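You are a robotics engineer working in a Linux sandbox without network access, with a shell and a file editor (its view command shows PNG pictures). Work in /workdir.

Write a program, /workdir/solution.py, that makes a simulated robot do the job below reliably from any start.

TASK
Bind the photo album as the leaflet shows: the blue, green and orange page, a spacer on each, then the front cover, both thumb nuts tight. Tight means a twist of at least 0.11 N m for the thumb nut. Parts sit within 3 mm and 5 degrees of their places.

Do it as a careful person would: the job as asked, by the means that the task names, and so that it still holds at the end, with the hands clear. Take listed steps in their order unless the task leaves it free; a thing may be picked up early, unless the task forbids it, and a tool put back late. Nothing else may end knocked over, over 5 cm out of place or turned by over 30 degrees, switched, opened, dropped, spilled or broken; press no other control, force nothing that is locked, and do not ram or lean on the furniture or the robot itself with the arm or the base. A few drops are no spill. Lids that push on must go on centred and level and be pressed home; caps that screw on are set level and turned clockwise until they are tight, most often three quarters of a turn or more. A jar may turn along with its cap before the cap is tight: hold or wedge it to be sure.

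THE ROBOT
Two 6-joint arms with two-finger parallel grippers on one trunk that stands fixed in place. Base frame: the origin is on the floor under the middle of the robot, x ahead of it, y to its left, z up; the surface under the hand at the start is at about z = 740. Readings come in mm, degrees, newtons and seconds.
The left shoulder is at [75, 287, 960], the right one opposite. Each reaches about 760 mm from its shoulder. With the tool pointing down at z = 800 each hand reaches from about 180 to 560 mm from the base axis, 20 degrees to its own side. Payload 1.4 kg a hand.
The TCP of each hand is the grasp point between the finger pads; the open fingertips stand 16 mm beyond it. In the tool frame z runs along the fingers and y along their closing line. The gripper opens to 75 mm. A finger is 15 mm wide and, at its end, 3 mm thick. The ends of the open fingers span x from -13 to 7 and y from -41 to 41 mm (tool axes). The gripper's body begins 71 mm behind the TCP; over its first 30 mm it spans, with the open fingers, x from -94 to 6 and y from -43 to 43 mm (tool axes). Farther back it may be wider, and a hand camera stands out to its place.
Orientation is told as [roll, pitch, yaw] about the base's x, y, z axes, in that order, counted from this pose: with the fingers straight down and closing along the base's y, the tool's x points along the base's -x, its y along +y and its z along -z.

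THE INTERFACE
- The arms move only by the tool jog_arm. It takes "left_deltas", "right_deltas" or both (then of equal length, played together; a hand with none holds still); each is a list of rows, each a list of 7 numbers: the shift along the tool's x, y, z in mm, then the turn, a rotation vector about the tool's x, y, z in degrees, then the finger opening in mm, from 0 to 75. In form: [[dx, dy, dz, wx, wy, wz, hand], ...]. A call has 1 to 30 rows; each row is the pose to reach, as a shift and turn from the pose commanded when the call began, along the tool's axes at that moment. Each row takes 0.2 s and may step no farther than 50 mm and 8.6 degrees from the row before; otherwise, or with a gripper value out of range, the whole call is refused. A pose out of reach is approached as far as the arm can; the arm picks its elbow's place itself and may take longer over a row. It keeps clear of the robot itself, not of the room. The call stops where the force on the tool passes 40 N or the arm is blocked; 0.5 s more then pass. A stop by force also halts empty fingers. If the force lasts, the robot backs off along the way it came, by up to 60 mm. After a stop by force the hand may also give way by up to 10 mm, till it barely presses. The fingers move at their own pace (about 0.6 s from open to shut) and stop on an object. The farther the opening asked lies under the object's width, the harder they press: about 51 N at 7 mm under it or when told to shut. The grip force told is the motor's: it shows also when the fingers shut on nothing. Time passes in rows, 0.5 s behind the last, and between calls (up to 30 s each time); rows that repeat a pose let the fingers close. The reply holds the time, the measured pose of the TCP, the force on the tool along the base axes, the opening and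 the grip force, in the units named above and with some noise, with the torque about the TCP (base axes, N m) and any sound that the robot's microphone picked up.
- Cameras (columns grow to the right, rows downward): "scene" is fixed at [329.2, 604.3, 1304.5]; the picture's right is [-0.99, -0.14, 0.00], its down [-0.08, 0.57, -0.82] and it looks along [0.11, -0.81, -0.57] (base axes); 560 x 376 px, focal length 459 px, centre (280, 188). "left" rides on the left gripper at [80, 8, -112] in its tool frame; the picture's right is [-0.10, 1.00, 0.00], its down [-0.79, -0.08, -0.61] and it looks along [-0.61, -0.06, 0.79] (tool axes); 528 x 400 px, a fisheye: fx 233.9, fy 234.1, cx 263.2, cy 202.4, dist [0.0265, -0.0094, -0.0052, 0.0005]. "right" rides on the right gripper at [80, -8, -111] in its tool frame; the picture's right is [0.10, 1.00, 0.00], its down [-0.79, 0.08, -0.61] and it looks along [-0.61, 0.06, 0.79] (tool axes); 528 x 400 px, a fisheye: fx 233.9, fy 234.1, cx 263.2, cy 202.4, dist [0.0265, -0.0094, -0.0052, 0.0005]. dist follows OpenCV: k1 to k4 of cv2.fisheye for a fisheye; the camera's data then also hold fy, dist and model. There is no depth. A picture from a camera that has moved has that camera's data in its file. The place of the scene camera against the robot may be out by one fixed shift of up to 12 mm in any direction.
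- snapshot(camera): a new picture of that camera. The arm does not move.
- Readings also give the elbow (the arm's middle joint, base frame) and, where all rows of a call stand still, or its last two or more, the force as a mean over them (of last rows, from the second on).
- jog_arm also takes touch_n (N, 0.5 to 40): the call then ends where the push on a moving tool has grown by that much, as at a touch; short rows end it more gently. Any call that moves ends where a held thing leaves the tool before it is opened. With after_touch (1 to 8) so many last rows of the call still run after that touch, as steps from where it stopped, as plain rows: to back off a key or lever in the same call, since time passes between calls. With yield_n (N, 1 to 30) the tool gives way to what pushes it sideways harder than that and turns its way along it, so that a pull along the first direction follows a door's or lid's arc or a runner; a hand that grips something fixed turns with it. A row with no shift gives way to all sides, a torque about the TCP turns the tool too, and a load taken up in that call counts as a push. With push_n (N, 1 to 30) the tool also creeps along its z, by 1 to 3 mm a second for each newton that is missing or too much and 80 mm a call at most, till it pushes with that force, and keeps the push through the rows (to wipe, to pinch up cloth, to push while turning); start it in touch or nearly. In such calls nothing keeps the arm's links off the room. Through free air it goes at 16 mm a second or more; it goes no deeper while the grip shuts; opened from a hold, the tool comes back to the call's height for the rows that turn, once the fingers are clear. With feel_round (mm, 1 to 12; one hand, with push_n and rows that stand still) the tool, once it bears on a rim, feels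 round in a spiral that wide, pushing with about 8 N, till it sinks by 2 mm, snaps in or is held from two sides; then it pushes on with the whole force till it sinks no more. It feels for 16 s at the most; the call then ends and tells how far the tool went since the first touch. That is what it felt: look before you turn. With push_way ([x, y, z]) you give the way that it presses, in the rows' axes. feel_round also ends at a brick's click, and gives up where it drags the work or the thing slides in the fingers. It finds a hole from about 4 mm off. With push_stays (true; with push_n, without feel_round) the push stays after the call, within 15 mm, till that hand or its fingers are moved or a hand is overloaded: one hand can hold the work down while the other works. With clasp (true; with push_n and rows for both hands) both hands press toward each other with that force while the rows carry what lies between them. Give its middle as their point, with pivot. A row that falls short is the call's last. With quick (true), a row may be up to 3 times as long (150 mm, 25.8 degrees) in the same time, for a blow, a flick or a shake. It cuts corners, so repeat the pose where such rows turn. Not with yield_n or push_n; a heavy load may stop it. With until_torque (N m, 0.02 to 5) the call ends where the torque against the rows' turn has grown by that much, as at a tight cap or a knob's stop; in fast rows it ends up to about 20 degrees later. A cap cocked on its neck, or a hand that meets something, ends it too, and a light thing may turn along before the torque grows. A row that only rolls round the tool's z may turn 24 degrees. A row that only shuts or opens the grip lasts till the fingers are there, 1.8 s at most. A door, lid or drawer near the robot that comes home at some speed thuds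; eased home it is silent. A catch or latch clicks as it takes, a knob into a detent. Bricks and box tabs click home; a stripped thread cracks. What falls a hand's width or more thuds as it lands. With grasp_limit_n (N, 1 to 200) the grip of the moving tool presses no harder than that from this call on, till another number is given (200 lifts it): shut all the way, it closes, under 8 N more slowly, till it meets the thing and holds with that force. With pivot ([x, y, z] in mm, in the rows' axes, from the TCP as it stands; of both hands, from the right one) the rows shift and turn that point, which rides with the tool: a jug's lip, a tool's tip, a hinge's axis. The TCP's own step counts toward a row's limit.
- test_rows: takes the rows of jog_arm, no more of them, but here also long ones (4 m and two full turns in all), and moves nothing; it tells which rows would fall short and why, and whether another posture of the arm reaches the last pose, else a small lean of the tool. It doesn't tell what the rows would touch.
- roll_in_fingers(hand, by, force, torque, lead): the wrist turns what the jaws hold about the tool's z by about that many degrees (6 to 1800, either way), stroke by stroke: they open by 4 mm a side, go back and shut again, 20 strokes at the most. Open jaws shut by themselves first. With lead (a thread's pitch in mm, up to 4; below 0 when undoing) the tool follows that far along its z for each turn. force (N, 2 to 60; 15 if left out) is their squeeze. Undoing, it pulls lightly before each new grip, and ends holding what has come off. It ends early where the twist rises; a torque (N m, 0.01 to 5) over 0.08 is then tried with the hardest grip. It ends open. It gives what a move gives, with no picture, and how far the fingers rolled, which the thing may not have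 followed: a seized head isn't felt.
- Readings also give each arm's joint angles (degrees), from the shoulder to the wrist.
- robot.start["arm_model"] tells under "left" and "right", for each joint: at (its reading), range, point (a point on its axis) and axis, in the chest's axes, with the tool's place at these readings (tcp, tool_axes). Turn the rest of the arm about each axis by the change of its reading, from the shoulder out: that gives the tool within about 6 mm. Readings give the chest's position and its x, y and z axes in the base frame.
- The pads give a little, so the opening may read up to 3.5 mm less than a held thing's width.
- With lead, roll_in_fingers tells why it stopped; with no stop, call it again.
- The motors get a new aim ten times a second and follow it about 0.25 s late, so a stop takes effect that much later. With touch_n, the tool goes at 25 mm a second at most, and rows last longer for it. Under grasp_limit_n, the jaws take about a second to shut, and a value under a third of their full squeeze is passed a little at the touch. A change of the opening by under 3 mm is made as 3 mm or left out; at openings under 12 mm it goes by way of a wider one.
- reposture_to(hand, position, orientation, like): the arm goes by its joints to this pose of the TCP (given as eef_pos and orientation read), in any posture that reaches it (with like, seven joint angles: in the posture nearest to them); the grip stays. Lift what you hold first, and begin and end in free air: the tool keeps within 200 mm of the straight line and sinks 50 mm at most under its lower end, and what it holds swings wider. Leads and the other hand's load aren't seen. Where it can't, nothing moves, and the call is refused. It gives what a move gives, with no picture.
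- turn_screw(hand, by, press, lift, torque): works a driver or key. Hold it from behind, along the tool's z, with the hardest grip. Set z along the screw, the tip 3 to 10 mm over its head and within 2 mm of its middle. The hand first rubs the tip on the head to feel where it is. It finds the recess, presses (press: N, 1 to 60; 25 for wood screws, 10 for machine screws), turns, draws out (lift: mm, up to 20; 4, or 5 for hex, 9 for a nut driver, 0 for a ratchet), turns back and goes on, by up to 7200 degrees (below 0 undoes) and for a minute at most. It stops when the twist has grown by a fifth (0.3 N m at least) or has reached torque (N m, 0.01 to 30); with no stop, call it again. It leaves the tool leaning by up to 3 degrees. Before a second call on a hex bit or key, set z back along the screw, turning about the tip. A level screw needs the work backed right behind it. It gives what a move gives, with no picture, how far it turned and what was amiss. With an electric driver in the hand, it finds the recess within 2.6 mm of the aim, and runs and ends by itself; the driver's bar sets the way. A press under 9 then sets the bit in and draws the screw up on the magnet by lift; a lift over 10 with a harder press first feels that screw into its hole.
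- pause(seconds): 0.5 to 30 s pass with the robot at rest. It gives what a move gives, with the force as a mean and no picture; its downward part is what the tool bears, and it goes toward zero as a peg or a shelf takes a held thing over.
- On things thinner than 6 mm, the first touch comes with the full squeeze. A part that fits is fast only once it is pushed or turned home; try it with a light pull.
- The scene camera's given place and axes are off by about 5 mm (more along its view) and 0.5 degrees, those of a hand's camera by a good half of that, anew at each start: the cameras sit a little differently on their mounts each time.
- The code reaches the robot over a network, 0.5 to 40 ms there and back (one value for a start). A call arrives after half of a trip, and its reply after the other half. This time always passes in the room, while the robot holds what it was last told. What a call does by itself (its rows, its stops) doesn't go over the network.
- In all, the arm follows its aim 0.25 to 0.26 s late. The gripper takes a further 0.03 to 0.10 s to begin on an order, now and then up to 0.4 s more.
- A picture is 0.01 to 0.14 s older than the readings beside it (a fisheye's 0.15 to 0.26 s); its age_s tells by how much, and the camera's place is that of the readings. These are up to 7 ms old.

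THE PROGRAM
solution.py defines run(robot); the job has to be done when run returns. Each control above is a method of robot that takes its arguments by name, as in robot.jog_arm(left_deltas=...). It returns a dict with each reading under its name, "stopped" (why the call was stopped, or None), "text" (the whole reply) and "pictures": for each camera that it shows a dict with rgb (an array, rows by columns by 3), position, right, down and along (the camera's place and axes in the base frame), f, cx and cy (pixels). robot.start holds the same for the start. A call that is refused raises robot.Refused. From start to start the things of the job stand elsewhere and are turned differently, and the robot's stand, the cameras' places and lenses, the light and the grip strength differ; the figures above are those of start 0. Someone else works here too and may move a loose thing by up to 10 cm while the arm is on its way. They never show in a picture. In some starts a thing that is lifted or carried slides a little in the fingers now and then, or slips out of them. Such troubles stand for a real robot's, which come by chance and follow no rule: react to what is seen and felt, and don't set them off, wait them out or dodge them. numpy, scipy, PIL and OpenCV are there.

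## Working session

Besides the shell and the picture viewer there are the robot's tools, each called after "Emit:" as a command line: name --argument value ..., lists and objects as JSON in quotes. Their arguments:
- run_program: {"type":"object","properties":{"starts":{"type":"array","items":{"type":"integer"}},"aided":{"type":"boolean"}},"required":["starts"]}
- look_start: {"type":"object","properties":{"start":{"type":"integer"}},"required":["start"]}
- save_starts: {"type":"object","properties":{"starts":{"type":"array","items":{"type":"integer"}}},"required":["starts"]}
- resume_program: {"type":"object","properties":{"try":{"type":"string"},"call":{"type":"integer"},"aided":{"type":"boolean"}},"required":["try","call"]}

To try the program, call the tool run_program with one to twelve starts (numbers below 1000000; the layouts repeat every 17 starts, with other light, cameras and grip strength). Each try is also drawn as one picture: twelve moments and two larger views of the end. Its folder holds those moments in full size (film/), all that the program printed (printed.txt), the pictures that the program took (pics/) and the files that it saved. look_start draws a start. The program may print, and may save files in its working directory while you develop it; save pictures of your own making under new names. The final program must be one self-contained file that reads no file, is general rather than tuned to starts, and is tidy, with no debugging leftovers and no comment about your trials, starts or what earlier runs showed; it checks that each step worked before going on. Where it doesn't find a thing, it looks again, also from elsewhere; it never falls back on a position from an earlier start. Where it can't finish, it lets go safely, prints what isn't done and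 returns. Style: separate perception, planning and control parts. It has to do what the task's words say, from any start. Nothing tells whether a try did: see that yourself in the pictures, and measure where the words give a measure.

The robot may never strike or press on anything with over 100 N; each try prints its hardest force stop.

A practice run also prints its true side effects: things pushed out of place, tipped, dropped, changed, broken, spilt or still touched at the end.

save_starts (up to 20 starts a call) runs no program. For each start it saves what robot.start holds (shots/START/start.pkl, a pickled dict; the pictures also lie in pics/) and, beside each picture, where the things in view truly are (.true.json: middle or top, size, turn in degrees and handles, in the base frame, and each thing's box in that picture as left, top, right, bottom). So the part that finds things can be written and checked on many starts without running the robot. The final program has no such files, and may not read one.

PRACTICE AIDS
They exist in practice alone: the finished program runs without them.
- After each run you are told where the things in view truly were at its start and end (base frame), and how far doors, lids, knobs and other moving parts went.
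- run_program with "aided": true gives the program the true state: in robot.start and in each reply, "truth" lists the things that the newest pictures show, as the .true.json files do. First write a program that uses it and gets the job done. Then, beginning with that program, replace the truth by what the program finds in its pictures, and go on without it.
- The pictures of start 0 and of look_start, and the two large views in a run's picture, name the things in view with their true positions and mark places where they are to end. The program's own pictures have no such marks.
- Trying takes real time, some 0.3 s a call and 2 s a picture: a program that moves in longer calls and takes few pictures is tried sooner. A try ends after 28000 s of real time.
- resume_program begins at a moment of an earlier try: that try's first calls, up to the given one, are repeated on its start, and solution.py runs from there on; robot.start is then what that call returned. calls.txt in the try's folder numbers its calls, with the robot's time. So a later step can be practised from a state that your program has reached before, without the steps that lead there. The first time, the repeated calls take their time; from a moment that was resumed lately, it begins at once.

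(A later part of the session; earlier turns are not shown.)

```bash
cd /workdir/dev; cat p3_vision.py
```

```text
# ======================================================================
# Perception: pictures, drawing the model, and fitting it to edges
# ======================================================================

class Picture:
    """A camera picture with its lens; `hidden` marks the pixels that tell nothing of the room."""

    def __init__(self, data):
        self.rgb = np.asarray(data['rgb'], np.float32)
        self.focal = np.array([data['f'], data.get('fy', data['f'])])
        self.centre = np.array([data['cx'], data['cy']])
        self.fisheye = data.get('model') == 'fisheye'
        self.dist = np.array(data.get('dist', np.zeros(4)))
        axes = np.c_[data['right'], data['down'], data['along']]
        self.told_pose = pose_of(Rotation.from_matrix(axes).as_matrix(), data['position'])
        self.height, self.width = self.rgb.shape[:2]
        self.hidden = np.zeros((self.height, self.width), np.uint8)
        if self.fisheye:
            rows, columns = np.mgrid[:self.height, :self.width]
            self.hidden[np.hypot(columns - self.centre[0], rows - self.centre[1]) > 1.09 * self.focal[0]] = 1

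    def project(self, points):
        """Pixels of points given in the camera's frame."""
        radius = np.hypot(points[..., 0], points[..., 1]) + 1e-9
        angle = np.arctan2(radius, points[..., 2])
        if self.fisheye:
            square = np.minimum(angle, 1.4) ** 2
            spread = angle * (1 + square * np.polyval(self.dist[::-1], square))
        else:
            spread = np.tan(np.minimum(angle, 1.4))
        return points[..., :2] * (spread / radius)[..., None] * self.focal + self.centre

    def shows(self, pixels):
        column, row = np.round(pixels[..., 0]).astype(int), np.round(pixels[..., 1]).astype(int)
        inside = (column > 0) & (row > 0) & (column < self.width - 1) & (row < self.height - 1)
        return inside & (self.hidden[row.clip(0, self.height - 1), column.clip(0, self.width - 1)] == 0)


def sample(image, pixels):
    pixels = pixels.astype(np.float32)
    return cv2.remap(image, pixels[..., 0], pixels[..., 1], cv2.INTER_LINEAR, borderMode=cv2.BORDER_REPLICATE)


def hues(rgb):
    """Red against blue and green against both, which a shadow does not change much."""
    red, green, blue = np.moveaxis(cv2.GaussianBlur(rgb, (0, 0), 0.8), 2, 0)
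    return np.dstack([red - blue, 1.3 * green - 0.65 * (red + blue)]) / (red + green + blue + 30)[..., None]


def cosine(seen, drawn, noise):
    return np.mean(seen * drawn) / np.sqrt((np.mean(seen ** 2) + noise ** 2) * (np.mean(drawn ** 2) + noise ** 2))


class Drawing:
    """What the camera should see of the parts at the given poses."""
    SCALE = 3

    def __init__(self, picture, camera, poses, ground=TABLE):
        self.first_face, colours, faces = {}, [ground], []
        for name, pose in poses.items():
            shape = SHAPES[kind_of(name)]
            self.first_face[name] = len(colours)
            pixels = picture.project(apply(inverse(camera) @ pose, np.vstack(shape.faces)))
            pixels = np.round(((pixels + 0.5) * self.SCALE - 0.5) * 16).astype(np.int32)
            outlines = np.split(pixels, np.cumsum([len(f) for f in shape.faces])[:-1])
            faces += [(pose[2, 3] + face[0, 2], len(colours) + k, outline)
                      for k, (face, outline) in enumerate(zip(shape.faces, outlines))]
            colours += shape.colours
        self.ids = np.zeros((picture.height * self.SCALE, picture.width * self.SCALE), np.uint16)
        for _, number, outline in sorted(faces, key=lambda face: face[:2]):
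            cv2.fillPoly(self.ids, [outline], number, shift=4)
        self.rgb = cv2.resize(np.array(colours, np.uint8).take(self.ids, 0), (picture.width, picture.height),
                              interpolation=cv2.INTER_AREA).astype(np.float32)

    def area_of(self, name):
        ids = self.ids[1::self.SCALE, 1::self.SCALE]
        return (ids >= self.first_face[name]) & (ids < self.first_face[name] + len(SHAPES[kind_of(name)].faces))

    def id_at(self, pixels):
        column, row = np.round((pixels + 0.5) * self.SCALE - 0.5).astype(int).T
        return self.ids[row.clip(0, self.ids.shape[0] - 1), column.clip(0, self.ids.shape[1] - 1)]


class Edges:
    """The visible edge samples of the model, each with its likeness to the picture along its normal."""
    FAINTEST = 2.0

    def __init__(self, picture, camera, poses, tracked, reach, blur):
        self.drawing = drawing = Drawing(picture, camera, poses)
        step = 0.5 if blur < 0.5 else blur * 0.6
        half = 7 if blur < 0.5 else 5
        found = [self.visible(picture, camera, poses[name], name, drawing, half * step, blur) for name in tracked]
        self.names = list(tracked)
        self.owner = np.concatenate([np.full(len(f[0]), k) for k, f in enumerate(found)]).astype(int)
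        self.points, self.pixels, self.normals = (np.concatenate(column) for column in zip(*found))
        self.shiny = self.of(*(name for name in tracked if SHAPES[kind_of(name)].shiny))
        count = int(np.ceil(reach / step))
        self.shifts = np.arange(-count, count + 1) * step
        self.likeness = self.belief = np.zeros((len(self.owner), len(self.shifts)))
        self.contrast = np.zeros(len(self.owner))
        if len(self.owner):
            drawn = cv2.GaussianBlur(drawing.rgb, (0, 0), np.hypot(blur, 1.0))
            seen = cv2.GaussianBlur(picture.rgb, (0, 0), blur) if blur >= 0.5 else picture.rgb
            self.compare(picture, drawn, seen, step, half, count)

    @staticmethod
    def visible(picture, camera, pose, name, drawing, margin, blur):
        shape = SHAPES[kind_of(name)]
        to_camera = inverse(camera) @ pose
        pixels = picture.project(apply(to_camera, shape.points))
        tangents = picture.project(apply(to_camera, shape.points + 0.1 * shape.tangents)) - pixels
        normals = tangents[:, ::-1] * (1, -1) / np.linalg.norm(tangents, axis=1, keepdims=True)
        face = shape.face_of + drawing.first_face[name]
        keep = (drawing.id_at(pixels + 0.5 * normals) == face) | (drawing.id_at(pixels - 0.5 * normals) == face)
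        keep &= picture.shows(pixels + margin * normals) & picture.shows(pixels - margin * normals)
        if blur > 1.2:
            keep &= ~shape.fine
        return shape.points[keep], pixels[keep], normals[keep]

    def of(self, *names):
        return np.isin(self.owner, [k for k, name in enumerate(self.names) if name in names])

    def profiles(self, image, offsets):
        line = self.pixels[:, None] + offsets[None, :, None] * self.normals[:, None]
        sideways = (self.normals[:, ::-1] * (1, -1))[:, None]
        return sum(sample(image, line + k * sideways) for k in (-0.8, 0, 0.8)) / 3

    def compare(self, picture, drawn, seen, step, half, count):
        """Likeness goes by the profile's form alone; belief by its colours, with much room for shadows."""
        window = np.cos(np.arange(-half, half + 1) / (half + 1) * np.pi / 2).astype(np.float32)
        window /= window.sum()
        expected = self.profiles(drawn, np.arange(-half, half + 1) * step).transpose(0, 2, 1)
        level = expected @ window
        root = np.sqrt(window)
        left, size, form = np.linalg.svd((expected - level[..., None]) * root, full_matrices=False)
        self.contrast = size[:, 0] / np.sqrt(3)
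        strip = self.profiles(seen, np.arange(-half - count, half + count + 1) * step)
        strip = np.lib.stride_tricks.sliding_window_view(strip, 2 * half + 1, axis=1)
        mean = strip @ window
        variance = np.maximum((strip ** 2) @ window - mean ** 2, 0).mean(2)
        amount = np.einsum('nscw,nw->nsc', strip, form[:, 0] * root)
        floor = 2.0 + (np.where(self.shiny, 0.04, 0.15) * self.contrast)[:, None] ** 2
        self.likeness = np.sqrt((amount ** 2).mean(2) / (variance + floor))
        self.likeness *= picture.shows(self.pixels[:, None] + self.shifts[None, :, None] * self.normals[:, None])
        self.likeness[self.contrast < self.FAINTEST] = 0
        wanted = (left[:, :, 0] * size[:, :1] / (level + 15))[:, None]
        odd = amount / (mean + 15) - wanted
        strength = np.abs(wanted).max(2)
        self.belief = np.exp(-0.5 * (odd.mean(2) / np.minimum(0.3, 0.015 + 2.0 * strength)) ** 2
                             - 0.5 * (odd.std(2) / (0.025 + 0.6 * wanted.std(2))) ** 2)
        self.belief[self.shiny] = np.minimum(1, amount[self.shiny].std(2) / (mean[self.shiny].mean(2) + 15) / 0.04)

    def peaks(self):
        """Per sample, the shifts at which the likeness peaks and their worth (zero elsewhere)."""
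        before, here, after = self.likeness[:, :-2], self.likeness[:, 1:-1], self.likeness[:, 2:]
        is_peak = (here > before) & (here >= after) & (here > 0.55) & (before != 0) & (after != 0)
        is_peak &= self.belief[:, 1:-1] > 0.08
        bend = np.where(is_peak, before - 2 * here + after, -1)
        shift = self.shifts[1:-1] + 0.5 * (before - after) / bend * (self.shifts[1] - self.shifts[0])
        return np.where(is_peak, shift, 0), np.where(is_peak, here, 0) ** 4 * self.belief[:, 1:-1]


class Fit:
    """Moves the camera and the parts until their drawn edges lie on those of the picture.

    `spread` gives, for 'camera' and for each part that may move, the six standard deviations
    (mm, degrees) of its starting pose. A `held` part rides along with the camera."""
    FINE = ((4, 0.6), (2.5, 0))
    MEDIUM = ((10, 1.5), (5, 0.8), (2.5, 0), (2.5, 0))
    COARSE = ((26, 3.0), (12, 1.8), (6, 1.0), (3, 0), (2.5, 0))
    WIDE = ((40, 4.0),) + COARSE
    EDGE_NOISE = 1.0

    def __init__(self, picture, camera, poses, spread, levels, tracked=None, held=None):
        self.picture, self.spread, self.held = picture, spread, held
        self.poses = dict(poses, camera=camera)
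        self.start = dict(self.poses)
        tracked = list(poses) if tracked is None else tracked
        for reach, blur in levels:
            parts = {name: self.poses[name] for name in poses}
            self.edges = Edges(picture, self.poses['camera'], parts, tracked, reach, blur)
            self.settle(reach, max(0.6, 0.7 * blur))
        self.camera = self.poses.pop('camera')

    def offsets(self, world):
        pixels = self.picture.project(apply(inverse(self.poses['camera']), world))
        return ((pixels - self.edges.pixels) * self.edges.normals).sum(1)

    def linearise(self):
        """How far each edge sample has moved along its normal, and how that changes with each free pose."""
        world = np.zeros_like(self.edges.points)
        for name in self.edges.names:
            world[self.edges.of(name)] = apply(self.poses[name], self.edges.points[self.edges.of(name)])
        now = self.offsets(world)
        gradient = np.stack([(self.offsets(world + 0.01 * axis) - now) / 0.01 for axis in np.eye(3)], 1)
        blocks = []
        for name in self.spread:
            sense = -1.0 * ~self.edges.of(self.held) if name == 'camera' else self.edges.of(name)
            lever = np.radians(np.cross(world - self.poses[name][:3, 3], gradient))
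            blocks.append(np.c_[gradient, lever] * sense[:, None])
        return now, np.hstack(blocks)

    def settle(self, reach, tolerance):
        shift, worth = self.edges.peaks()
        rows = np.arange(len(shift))
        prior = np.concatenate([np.maximum(spread, 1e-4) for spread in self.spread.values()]) ** -2.0
        for width in np.r_[np.geomspace(max(reach * 0.6, tolerance), tolerance, 6), tolerance]:
            now, jacobian = self.linearise()
            weights = worth / (1 + ((shift - now[:, None]) / width) ** 2) ** 2
            best = weights.argmax(1)
            self.worth = worth[rows, best]
            self.miss = np.where(self.worth > 0, shift[rows, best] - now, 99.0)
            weight = weights[rows, best] / max(self.EDGE_NOISE, width) ** 2
            away = np.concatenate([difference(self.poses[name], self.start[name]) for name in self.spread])
            self.information = jacobian.T @ (jacobian * weight[:, None]) + np.diag(prior)
            steps = np.linalg.solve(self.information, jacobian.T @ (weight * self.miss) - prior * away)
            before = self.poses['camera']
            for name, step in zip(self.spread, steps.reshape(-1, 6)):
                self.poses[name] = nudged(self.poses[name], step)
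            if self.held:
                ride = self.poses['camera'] @ inverse(before)
                self.poses[self.held], self.start[self.held] = ride @ self.poses[self.held], ride @ self.start[self.held]

    def support(self, *names):
        """How many clear edge samples of these parts are in view, and how well (0 to 1) the picture bears them out."""
        own = self.edges.of(*names) & (self.edges.contrast >= 8.0)
        agreement = np.sqrt(self.worth[own]) * np.exp(-0.5 * (self.miss[own] / 0.9) ** 2)
        return int(own.sum()), agreement.sum() / max(1, own.sum())

    def resemblance(self, name):
        """How well (-1 to 1) the hues of picture and drawing agree on a part, and in their pattern round it."""
        area, shown = self.edges.drawing.area_of(name), self.picture.hidden == 0
        if not (area & shown).any():
            return 0.0, 0.0
        seen, drawn = (hues(image) for image in (self.picture.rgb, self.edges.drawing.rgb))
        around = shown & (cv2.distanceTransform(np.uint8(~area), cv2.DIST_L2, 3) < 2 + 0.2 * np.sqrt(area.sum()))
        on_part = cosine(seen[area & shown].mean(0), drawn[area & shown].mean(0), 0.03)
        pattern = cosine(seen[around] - seen[around].mean(0), drawn[around] - drawn[around].mean(0), 0.01)
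        return on_part, pattern

    def doubt(self, name):
        """The standard deviations that remain of a free pose."""
        return np.sqrt(np.diag(np.linalg.inv(self.information))).reshape(-1, 6)[list(self.spread).index(name)]


class Plan:
    """A view straight down on a level plane, for seeking parts whose place is not known."""

    def __init__(self, middle, half_size, step):
        self.step, self.z = step, middle[2]
        self.height, self.width = 2 * np.ceil(np.divide(half_size, step)).astype(int) + 1
        self.corner = np.asarray(middle[:2]) + step * np.array([self.height // 2, self.width // 2])

    def project(self, points):
        return (self.corner - points[..., :2])[..., ::-1] / self.step

    def place(self, row, column):
        x, y = self.corner[0] - row * self.step, self.corner[1] - column * self.step
        return np.stack([x, y, np.full(np.shape(x), self.z)], -1)

    def pixels_in(self, picture, camera):
        return picture.project(apply(inverse(camera), self.place(*np.mgrid[:self.height, :self.width])))

    @staticmethod
    def features(rgb):
        brightness = np.log(cv2.GaussianBlur(rgb.sum(2), (0, 0), 0.8) + 30)
        return np.dstack([hues(rgb), 0.15 * (brightness - cv2.GaussianBlur(brightness, (0, 0), 4))])

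    def candidates(self, picture, camera, template_poses, yaws, radius, ground, count):
        """The best (x, y, yaw) for a group of parts that is given about the origin."""
        pixels = self.pixels_in(picture, camera)
        known = picture.shows(pixels).astype(np.float32)
        seen = self.features(sample(picture.rgb, pixels)) * known[..., None]
        patch = Plan((0, 0, self.z), radius, self.step)
        scores = []
        for yaw in yaws:
            drawing = Drawing(patch, np.eye(4), {name: flat_pose(0, 0, 0, yaw) @ pose
                                                 for name, pose in template_poses.items()}, ground)
            mask = cv2.dilate(np.float32(sum(drawing.area_of(name) for name in template_poses)), np.ones((7, 7)))
            scores.append(correlation(seen, known, self.features(drawing.rgb), mask))
        scores, best = np.array(scores), []
        for _ in range(count):
            k, row, column = np.unravel_index(scores.argmax(), scores.shape)
            best.append((*self.place(row, column)[:2], yaws[k]))
            alike = np.abs(wrap(np.asarray(yaws) - yaws[k])) < 25
            scores[alike, max(0, row - 5):row + 6, max(0, column - 5):column + 6] = -1
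        return best


def correlation(image, known, template, mask):
    """The normalised correlation of a masked template with the known pixels of an image, at each pixel."""
    def sums(values, kernel):
        return cv2.filter2D(values, -1, kernel, borderType=cv2.BORDER_CONSTANT)

    area = np.maximum(sums(known, mask), 1)
    product = image_spread = template_spread = 0
    for seen, wanted in zip(cv2.split(image), cv2.split(template)):
        seen_sum, wanted_sum = sums(seen, mask), sums(known, wanted * mask)
        product = product + sums(seen, wanted * mask) - seen_sum * wanted_sum / area
        image_spread = image_spread + sums(seen ** 2, mask) - seen_sum ** 2 / area
        template_spread = template_spread + sums(known, wanted ** 2 * mask) - wanted_sum ** 2 / area
    floor = 1e-4 * mask.sum()
    return product / np.sqrt((np.abs(image_spread) + floor) * (np.abs(template_spread) + floor)) \
        * np.sqrt(area / mask.sum())


class Gripper:
    """The gripper as its own camera sees it: what it hides, and where the camera sits on it."""
    # Outline of one finger (tool frame, y counted from the pad): the pad's far edge, then the back.
    PAD_EDGE = np.array([(4.6, 0.15, 15.4), (-3.9, 0.15, 15.5), (-9.9, 0.3, 10.1), (-18.9, 0.6, 1.0),
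                         (-34.0, 1.2, -19.0), (-44.3, 1.6, -32.0)])
    BACK_EDGE = np.array([(6.8, 2.6, 15.5), (6.9, 4.5, 5.0), (7.0, 7.5, -12.0), (7.05, 15.4, -31.0),
                          (7.1, 22.4, -48.0)])
    ROOT = np.array([(7.1, 26, -58), (7.1, 26, -66), (-60, 26, -75), (-90, 0, -75)])

    def __init__(self, mount):
        self.told_mount = self.mount = mount

    def mask(self, picture, opening, margin=3):
        to_camera = inverse(self.mount)
        hidden = np.zeros_like(picture.hidden)
        finger = np.vstack([self.PAD_EDGE[::-1], self.BACK_EDGE, self.ROOT]) + (0, opening / 2, 0)
        body = np.array([(7, y, -59) for y in np.linspace(-64, 64, 9)] + [(7, 64, -200), (7, -64, -200)])
        for outline in (finger, finger * (1, -1, 1), body):
            cv2.fillPoly(hidden, [np.round(picture.project(apply(to_camera, outline))).astype(np.int32)], 1)
        picture.hidden |= cv2.dilate(hidden, cv2.getStructuringElement(cv2.MORPH_ELLIPSE, (2 * margin + 1,) * 2))

    def outline(self, opening):
        points, tangents = [], []
        for line, sense in ((self.PAD_EDGE, 1), (self.BACK_EDGE, -1)):
            for side in (1, -1):
                corners = (line + (0, opening / 2, 0)) * (1, side, 1)
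                for a, b in zip(corners, corners[1:]):
                    count = int(np.linalg.norm(b - a) / 2.5)
                    points.append(a + np.outer((np.arange(count) + 0.5) / count, b - a))
                    tangents.append(np.tile((b - a) * sense * side, (count, 1)))
        return np.vstack(points), np.vstack(tangents)

    def calibrate(self, views):
        """Fits the camera's mount to the dark fingers in (picture, opening) views; gives the share that fits."""
        prior = np.array([3, 3, 3, 0.25, 0.25, 0.25]) ** -2.0
        for reach in (12, 8, 5, 3, 2, 2):
            found = [self.rim(picture, opening, reach) for picture, opening in views]
            for _ in range(3):
                def misses(mount):
                    return np.concatenate([((picture.project(apply(inverse(mount), points)) - pixels) * normals).sum(1)
                                           for picture, points, pixels, normals, _ in found])
                miss = misses(self.mount)
                jacobian = np.stack([(misses(nudged(self.mount, 0.01 * e)) - miss) / 0.01 for e in np.eye(6)], 1)
                weight = np.concatenate([f[4] for f in found]) / (1 + (3 * miss / reach) ** 2) ** 2 * 2
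                step = np.linalg.solve(jacobian.T @ (jacobian * weight[:, None]) + np.diag(prior),
                                       -jacobian.T @ (weight * miss) - prior * difference(self.mount, self.told_mount))
                self.mount = nudged(self.mount, step)
        return np.mean((np.abs(miss) < 0.7) & (weight > 0))

    def rim(self, picture, opening, reach):
        points, tangents = self.outline(opening)
        to_camera = inverse(self.mount)
        pixels = picture.project(apply(to_camera, points))
        along = picture.project(apply(to_camera, points + 0.01 * tangents)) - pixels
        normals = along[:, ::-1] * (-1, 1) / np.linalg.norm(along, axis=1, keepdims=True)
        offsets = np.arange(-reach - 1, reach + 1.01, 0.25)
        profile = sample(cv2.GaussianBlur(picture.rgb.max(2), (0, 0), 0.7),
                         pixels[:, None] + offsets[None, :, None] * normals[:, None])
        rise = (profile[:, 8:] - profile[:, :-8]) * (profile[:, :-8] < 110)
        best = rise.argmax(1)
        height = rise[np.arange(len(best)), best]
        weight = ((height > 20) & (best > 0) & (best < rise.shape[1] - 1)) * np.minimum(1, height / 60) ** 2
        return picture, points, pixels + offsets[4:-4][best][:, None] * normals, normals, weight


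def spread_of(level, height=0.01, tilt=0.01, yaw=0.01):
    return np.array([level, level, height, tilt, tilt, yaw])


CAMERA_NEAR, CAMERA_FAR = spread_of(3, 3, 1, 1), spread_of(15, 15, 4, 4)
LYING, ANYHOW = spread_of(4, 0.3, 0.2, 4), spread_of(10, 10, 8, 8)


def find_board(picture, camera):
    """The board's pose if the camera is where it is thought to be, or None."""
    kit = {name: flat_pose(*place) for name, place in KIT.items()}
    plan = Plan((430, 0, MAT_Z + 4), (330, 620), 5)
    for x, y, yaw in plan.candidates(picture, camera, kit, np.arange(-32, 33, 4), (300, 360), TABLE, 4):
        board = flat_pose(x, y, MAT_Z, yaw)
        fit = Fit(picture, camera, {name: board @ pose for name, pose in kit.items()}, {'camera': CAMERA_FAR}, Fit.WIDE)
        count, share = fit.support(*kit)
        if count > 400 and share > 0.42:
            return camera @ inverse(fit.camera) @ board
    return None


def levelled(pose, z):
    return flat_pose(pose[0, 3], pose[1, 3], z, yaw_of(pose))


def confirmed(fit, name):
    """Whether the picture bears out a part where the fit has put it."""
    count, share = fit.support(name)
    fewest, least = {'nut': (12, 0.45), 'spacer': (30, 0.5), 'back': (30, 0.4)}.get(kind_of(name), (70, 0.45))
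    return count >= fewest and share >= least and fit.resemblance(name)[0] > 0.6


def search(picture, camera, poses, name):
    """Seeks a part all over the board and round it, among the known `poses`; gives its pose or None."""
    kind = kind_of(name)
    step, period, radius = {'nut': (1.5, 10, 16), 'spacer': (2.0, 180, 62)}.get(kind, (3.0, 360, 100))
    middle = poses['board'][:3, 3] + (0, 0, THICKNESS[kind] + (0 if kind in ('nut', 'spacer') else RAIL_HEIGHT))
    plan = Plan(middle, (250, 420), step)
    others = {other: pose for other, pose in poses.items() if other != name}
    best, best_share = None, 0.0
    for x, y, yaw in plan.candidates(picture, camera, {name: np.eye(4)}, np.arange(0, period, 10), (radius,) * 2, MAT, 8):
        guess = flat_pose(x, y, middle[2] - THICKNESS[kind], yaw)
        if any(kind_of(other) == kind and np.linalg.norm((pose - guess)[:2, 3]) < 12 for other, pose in others.items()):
            continue
        freedom = spread_of(5) if kind == 'nut' else spread_of(6, 4, 3, 6)
        fit = Fit(picture, camera, {**others, name: guess}, {name: freedom}, Fit.COARSE[1:], [name])
        trace('candidate', None, None, name=name, guess=guess, pose=fit.poses[name], support=fit.support(name), hue=fit.resemblance(name))  # dev
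        if confirmed(fit, name) and fit.support(name)[1] > best_share:
            best, best_share = fit.poses[name], fit.support(name)[1]
    return best
```

```bash
cd /workdir/dev; cat p4_kin.py p5_plan.py p6_arm.py p7_job.py
```

```text
# ======================================================================
# Planning: the arm's kinematics
# ======================================================================

class Chain:
    """The six moving joints of an arm."""

    def __init__(self, model, chest):
        self.used = [k for k, axis in enumerate(model['axis']) if np.any(axis)]
        self.zero = np.array(model['at'])[self.used]
        self.low, self.high = np.array(model['range'])[self.used].T
        self.points = apply(chest, np.array(model['point'])[self.used])
        axes = np.array(model['axis'])[self.used] @ chest[:3, :3].T
        self.axes = axes / np.linalg.norm(axes, axis=1, keepdims=True)
        self.tool = chest @ pose_of(Rotation.from_matrix(np.array(model['tool_axes']).T).as_matrix(), model['tcp'])

    def unfold(self, joints):
        """The tool's pose and its Jacobian (mm and degrees per degree)."""
        turns = Rotation.from_rotvec(self.axes * (joints - self.zero)[:, None], degrees=True).as_matrix()
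        carried, points, axes = np.eye(4), [], []
        for point, axis, rotation in zip(self.points, self.axes, turns):
            points.append(apply(carried, point))
            axes.append(carried[:3, :3] @ axis)
            carried = carried @ pose_of(rotation, point - rotation @ point)
        tool = carried @ self.tool
        return tool, np.vstack([np.radians(np.cross(axes, tool[:3, 3] - points)).T, np.transpose(axes)])

    def forward(self, joints):
        return self.unfold(joints)[0]

    def solve(self, target, joints):
        """The joint angles for a pose, sought from `joints` on; None where it is out of reach."""
        weight = np.array([1, 1, 1, 3, 3, 3.0])
        for _ in range(40):
            tool, jacobian = self.unfold(joints)
            error = difference(target, tool) * weight
            if np.abs(error).max() < 0.005:
                return joints
            jacobian = jacobian * weight[:, None]
            step = np.linalg.solve(jacobian.T @ jacobian + 1e-3 * np.eye(6), jacobian.T @ error)
            joints = joints + step * min(1.0, 20 / np.abs(step).max())
        return None


class Bias:
    """What lies between the joints' readings and the tool's true pose, learnt from the hand's camera:
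    an offset of each joint, a shift of the whole arm, and the rest that the last picture left."""
    PRIOR = np.array([2, 2, 2, 2, 2, 4, 8, 8, 3.0]) ** -2.0
    NOISE = np.array([1.5, 1.5, 1.5, 0.3, 0.3, 0.3])

    def __init__(self, chain):
        self.chain, self.views = chain, []
        self.offsets, self.shift, self.rest = np.zeros(6), np.zeros(3), np.zeros(6)

    def true_pose(self, joints):
        return nudged(shifted(self.chain.forward(joints + self.offsets), *self.shift), self.rest)

    def joints_for(self, pose, near):
        joints = self.chain.solve(shifted(nudged(pose, -self.rest), *-self.shift), near + self.offsets)
        return None if joints is None else joints - self.offsets

    def learn(self, joints, camera, mount):
        self.views = [view for view in self.views if np.abs(view[0] - joints).max() > 6] + [(joints, camera)]
        for _ in range(2):
            information, pull = np.diag(self.PRIOR), -self.PRIOR * np.r_[self.offsets, self.shift]
            for angles, seen in self.views:
                tool, jacobian = self.chain.unfold(angles + self.offsets)
                jacobian = np.c_[jacobian, np.eye(6, 3)] / self.NOISE[:, None]
                information += jacobian.T @ jacobian
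                pull += jacobian.T @ (difference(seen @ inverse(mount), shifted(tool, *self.shift)) / self.NOISE)
            step = np.linalg.solve(information, pull)
            self.offsets, self.shift = self.offsets + step[:6], self.shift + step[6:]
        self.rest = np.zeros(6)
        self.rest = difference(camera @ inverse(mount), self.true_pose(joints))

    def strain(self, pose):
        """How awkward a pose is for the arm; infinite where it is out of reach or nearly so."""
        joints = self.joints_for(pose, self.chain.zero)
        if joints is None:
            return np.inf
        margin = np.minimum(joints - self.chain.low, self.chain.high - joints).min()
        elbow = joints[2]
        if margin < 7 or elbow < 36:
            return np.inf
        return (max(0.0, 75 - elbow) / 20) ** 2 + (max(0.0, 25 - margin) / 12) ** 2


# ======================================================================
# Planning: grasps, and which hand takes a part where
# ======================================================================

FINGERTIP = 15.6
CARRY_Z = MAT_Z + POST_TOP + 20

# For each kind: the handle's middle on the face that it stands on, its width,
# and the yaws (with their costs) at which the fingers can close on it.
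ROUND = tuple((yaw, abs(yaw) / 45) for yaw in range(-90, 91, 15))
HANDLES = {
    'blue': ((-12, -4, 3), 26.0, ROUND),
    'green': ((-12, -4, 3), 24.5, ((0, 0), (90, 2), (-90, 2), (180, 0))),
    'orange': ((-12, -4, 3), 26.0, ((30, 0), (-30, 0), (90, 2), (-90, 2), (150, 0), (-150, 0))),
    'front': ((13, -8, 4), 38.0, ((0, 0), (180, 0))),
    'spacer': ((0, 0, 0), 18.0, ((0, 0), (180, 0))),
    'nut': ((0, 0, 1.5), 20.0, ROUND),
}
HOLES = {kind: np.array([(-POST_X, 64, 0), (POST_X, 64, 0)]) for kind in ('blue', 'green', 'orange', 'front')}
HOLES.update(spacer=np.array([(-POST_X, 0, 0), (POST_X, 0, 0)]), nut=np.zeros((1, 3)))


def grasp_pose(kind, yaw, lean):
    """The tool's pose in a part's frame, with the fingertips just clear of the face under the handle."""
    rotation = tool_rotation(0, -lean, yaw)
    contact = np.array([1.3 + 0.1 * lean, 0, FINGERTIP])
    lowest = min((rotation @ ((x, 0, FINGERTIP) - contact))[2] for x in (-3.9, 6.8))
    return pose_of(rotation, np.add(HANDLES[kind][0], (0, 0, 1.0 - lowest)) - rotation @ contact)


def lifted(pose):
    return shifted(pose, z=max(0.0, CARRY_Z - pose[2, 3]))


def grasp_options(arms, kind, poses, leans=(0, 7, 14, 21, 28)):
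    """(cost, arm, grasp) for each grasp that suits all these poses of a part, the best first."""
    options = []
    for arm in arms:
        for yaw, yaw_cost in HANDLES[kind][2]:
            for lean in leans:
                grasp, cost = grasp_pose(kind, yaw, lean), yaw_cost + (lean / 14) ** 2
                for pose in poses + [lifted(pose) for pose in poses]:
                    if cost < np.inf:
                        cost += arm.bias.strain(pose @ grasp) / 2
                if cost < np.inf:
                    options.append((cost, arm, grasp))
    return sorted(options, key=lambda option: option[0])


# ======================================================================
# Control: one arm
# ======================================================================

class Trouble(Exception):
    """A step did not work out."""


class Arm:
    """Moves an arm to true poses. Its joints stick, so exact poses are come at with a run-up from one side."""
    LAG = np.array([0.11, 0.45, 0.3, 0.35, 0.32, 0.19])
    RUN_UP = np.array([0.8, 1.6, 1.6, 1.6, 1.2, 1.0])

    def __init__(self, robot, side):
        self.robot, self.side = robot, side
        chest = pose_of(np.array(robot.start['chest axes']).T, robot.start['chest position'])
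        self.chain = Chain(robot.start['arm_model'][side], chest)
        self.bias = Bias(self.chain)
        self.note(robot.start)
        self.aim, self.grip = self.joints, 75.0
        camera = Picture(robot.start['pictures'][side]).told_pose
        self.gripper = Gripper(inverse(self.chain.forward(self.joints)) @ camera)

    def note(self, reply):
        told = pose_of(tool_rotation(*reply[f'{self.side}_orientation']), reply[f'{self.side}_eef_pos'])
        rounded = np.array(reply[f'{self.side}_joint angles'])[self.chain.used]
        exact = self.chain.solve(told, rounded)
        self.joints = rounded if exact is None else exact
        self.opening = reply[f'{self.side}_opening']
        self.force, self.torque = np.array(reply[f'{self.side}_wrist_force']), np.array(reply[f'{self.side}_ft_torque'])

    @property
    def pose(self):
        return self.bias.true_pose(self.joints)

    def joints_for(self, pose):
        joints = self.bias.joints_for(pose, self.chain.zero)
        if joints is None or np.any(joints < self.chain.low) or np.any(joints > self.chain.high):
            raise Trouble(f'the {self.side} arm does not reach {np.round(pose[:3, 3])}')
        return joints

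    def leg(self, start, end, pace):
        """Poses from one set of joint angles to another, the tool going straight at about `pace` mm a row."""
        first, last = self.chain.forward(start)[:3, 3], self.chain.forward(end)[:3, 3]
        count = int(np.ceil(max(np.linalg.norm(last - first) / pace, np.linalg.norm(end - start) / 5, 1)))
        shares = np.arange(1, count + 1) / count
        if pace > 10:
            shares = (shares + 0.5 - 0.5 * np.cos(np.pi * shares)) / 2
        return [pose_of(self.chain.forward(start + share * (end - start))[:3, :3], first + share * (last - first))
                for share in shares]

    def play(self, legs, **options):
        """Goes through (joint angles, pace) legs; gives the reason if the robot stopped on the way."""
        command, poses = self.chain.forward(self.aim), []
        for aim, pace in legs:
            poses += self.leg(self.aim, aim, pace)
            self.aim = aim
        poses.append(poses[-1])
        for first in range(0, len(poses), 30):
            steps = [inverse(command) @ pose for pose in poses[first:first + 30]]
            rows = [[*map(float, np.r_[step[:3, 3], rotvec_of(step)]), float(self.grip)] for step in steps]
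            reply = self.robot.jog_arm(**{f'{self.side}_deltas': rows}, **options)
            command = command @ steps[-1]
            self.note(reply)
            trace('jog', self, reply, rows=len(rows))  # dev
            if reply['stopped']:
                self.aim = self.joints
                return reply['stopped']
        return None

    def legs_through(self, poses, pace):
        legs, last = [], self.aim
        for pose in poses:
            joints = self.joints_for(pose)
            legs.append((joints + self.LAG * np.tanh((joints - last) / 0.5), pace))
            last = joints
        return legs

    def go(self, legs):
        stopped = self.play(legs)
        if stopped:
            raise Trouble(f'the {self.side} arm was stopped: {stopped}')

    def move(self, *poses, pace=28.0):
        self.go(self.legs_through(poses, pace))

    def settle(self, pose, via=()):
        """Comes down on a pose in free air so that each joint's friction acts the same way every time."""
        joints = self.joints_for(pose)
        rise = self.joints_for(shifted(pose, z=8)) - joints
        self.sense = np.r_[1, np.sign(rise[1:4]), 1, 1]
        aim = joints - self.LAG * self.sense
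        above = aim + rise + self.RUN_UP * self.sense
        self.go(self.legs_through(via, 28.0) + [(above, 20.0), (above, 20.0), (above, 20.0), (aim, 2.5)])
        drift = self.joints - joints
        self.aim = self.aim + drift * (0.4 if np.abs(drift).max() < 0.6 else 1.0)

    def sink(self, pose, pace=2.0):
        """Goes on downward after settle()."""
        self.go([(self.joints_for(pose) - self.LAG * self.sense, pace)])

    def set_grip(self, opening):
        self.grip = opening
        self.go([(self.aim, 1.0)] * 3)

    def picture(self):
        picture = Picture(self.robot.snapshot(camera=self.side)['pictures'][self.side])
        trace('snapshot', self, None)  # dev
        return picture


class Job:
    def __init__(self, robot):
        self.robot = robot
        self.arms = [Arm(robot, 'left'), Arm(robot, 'right')]
        self.poses = {}
        self.held, self.in_hand = None, None
```

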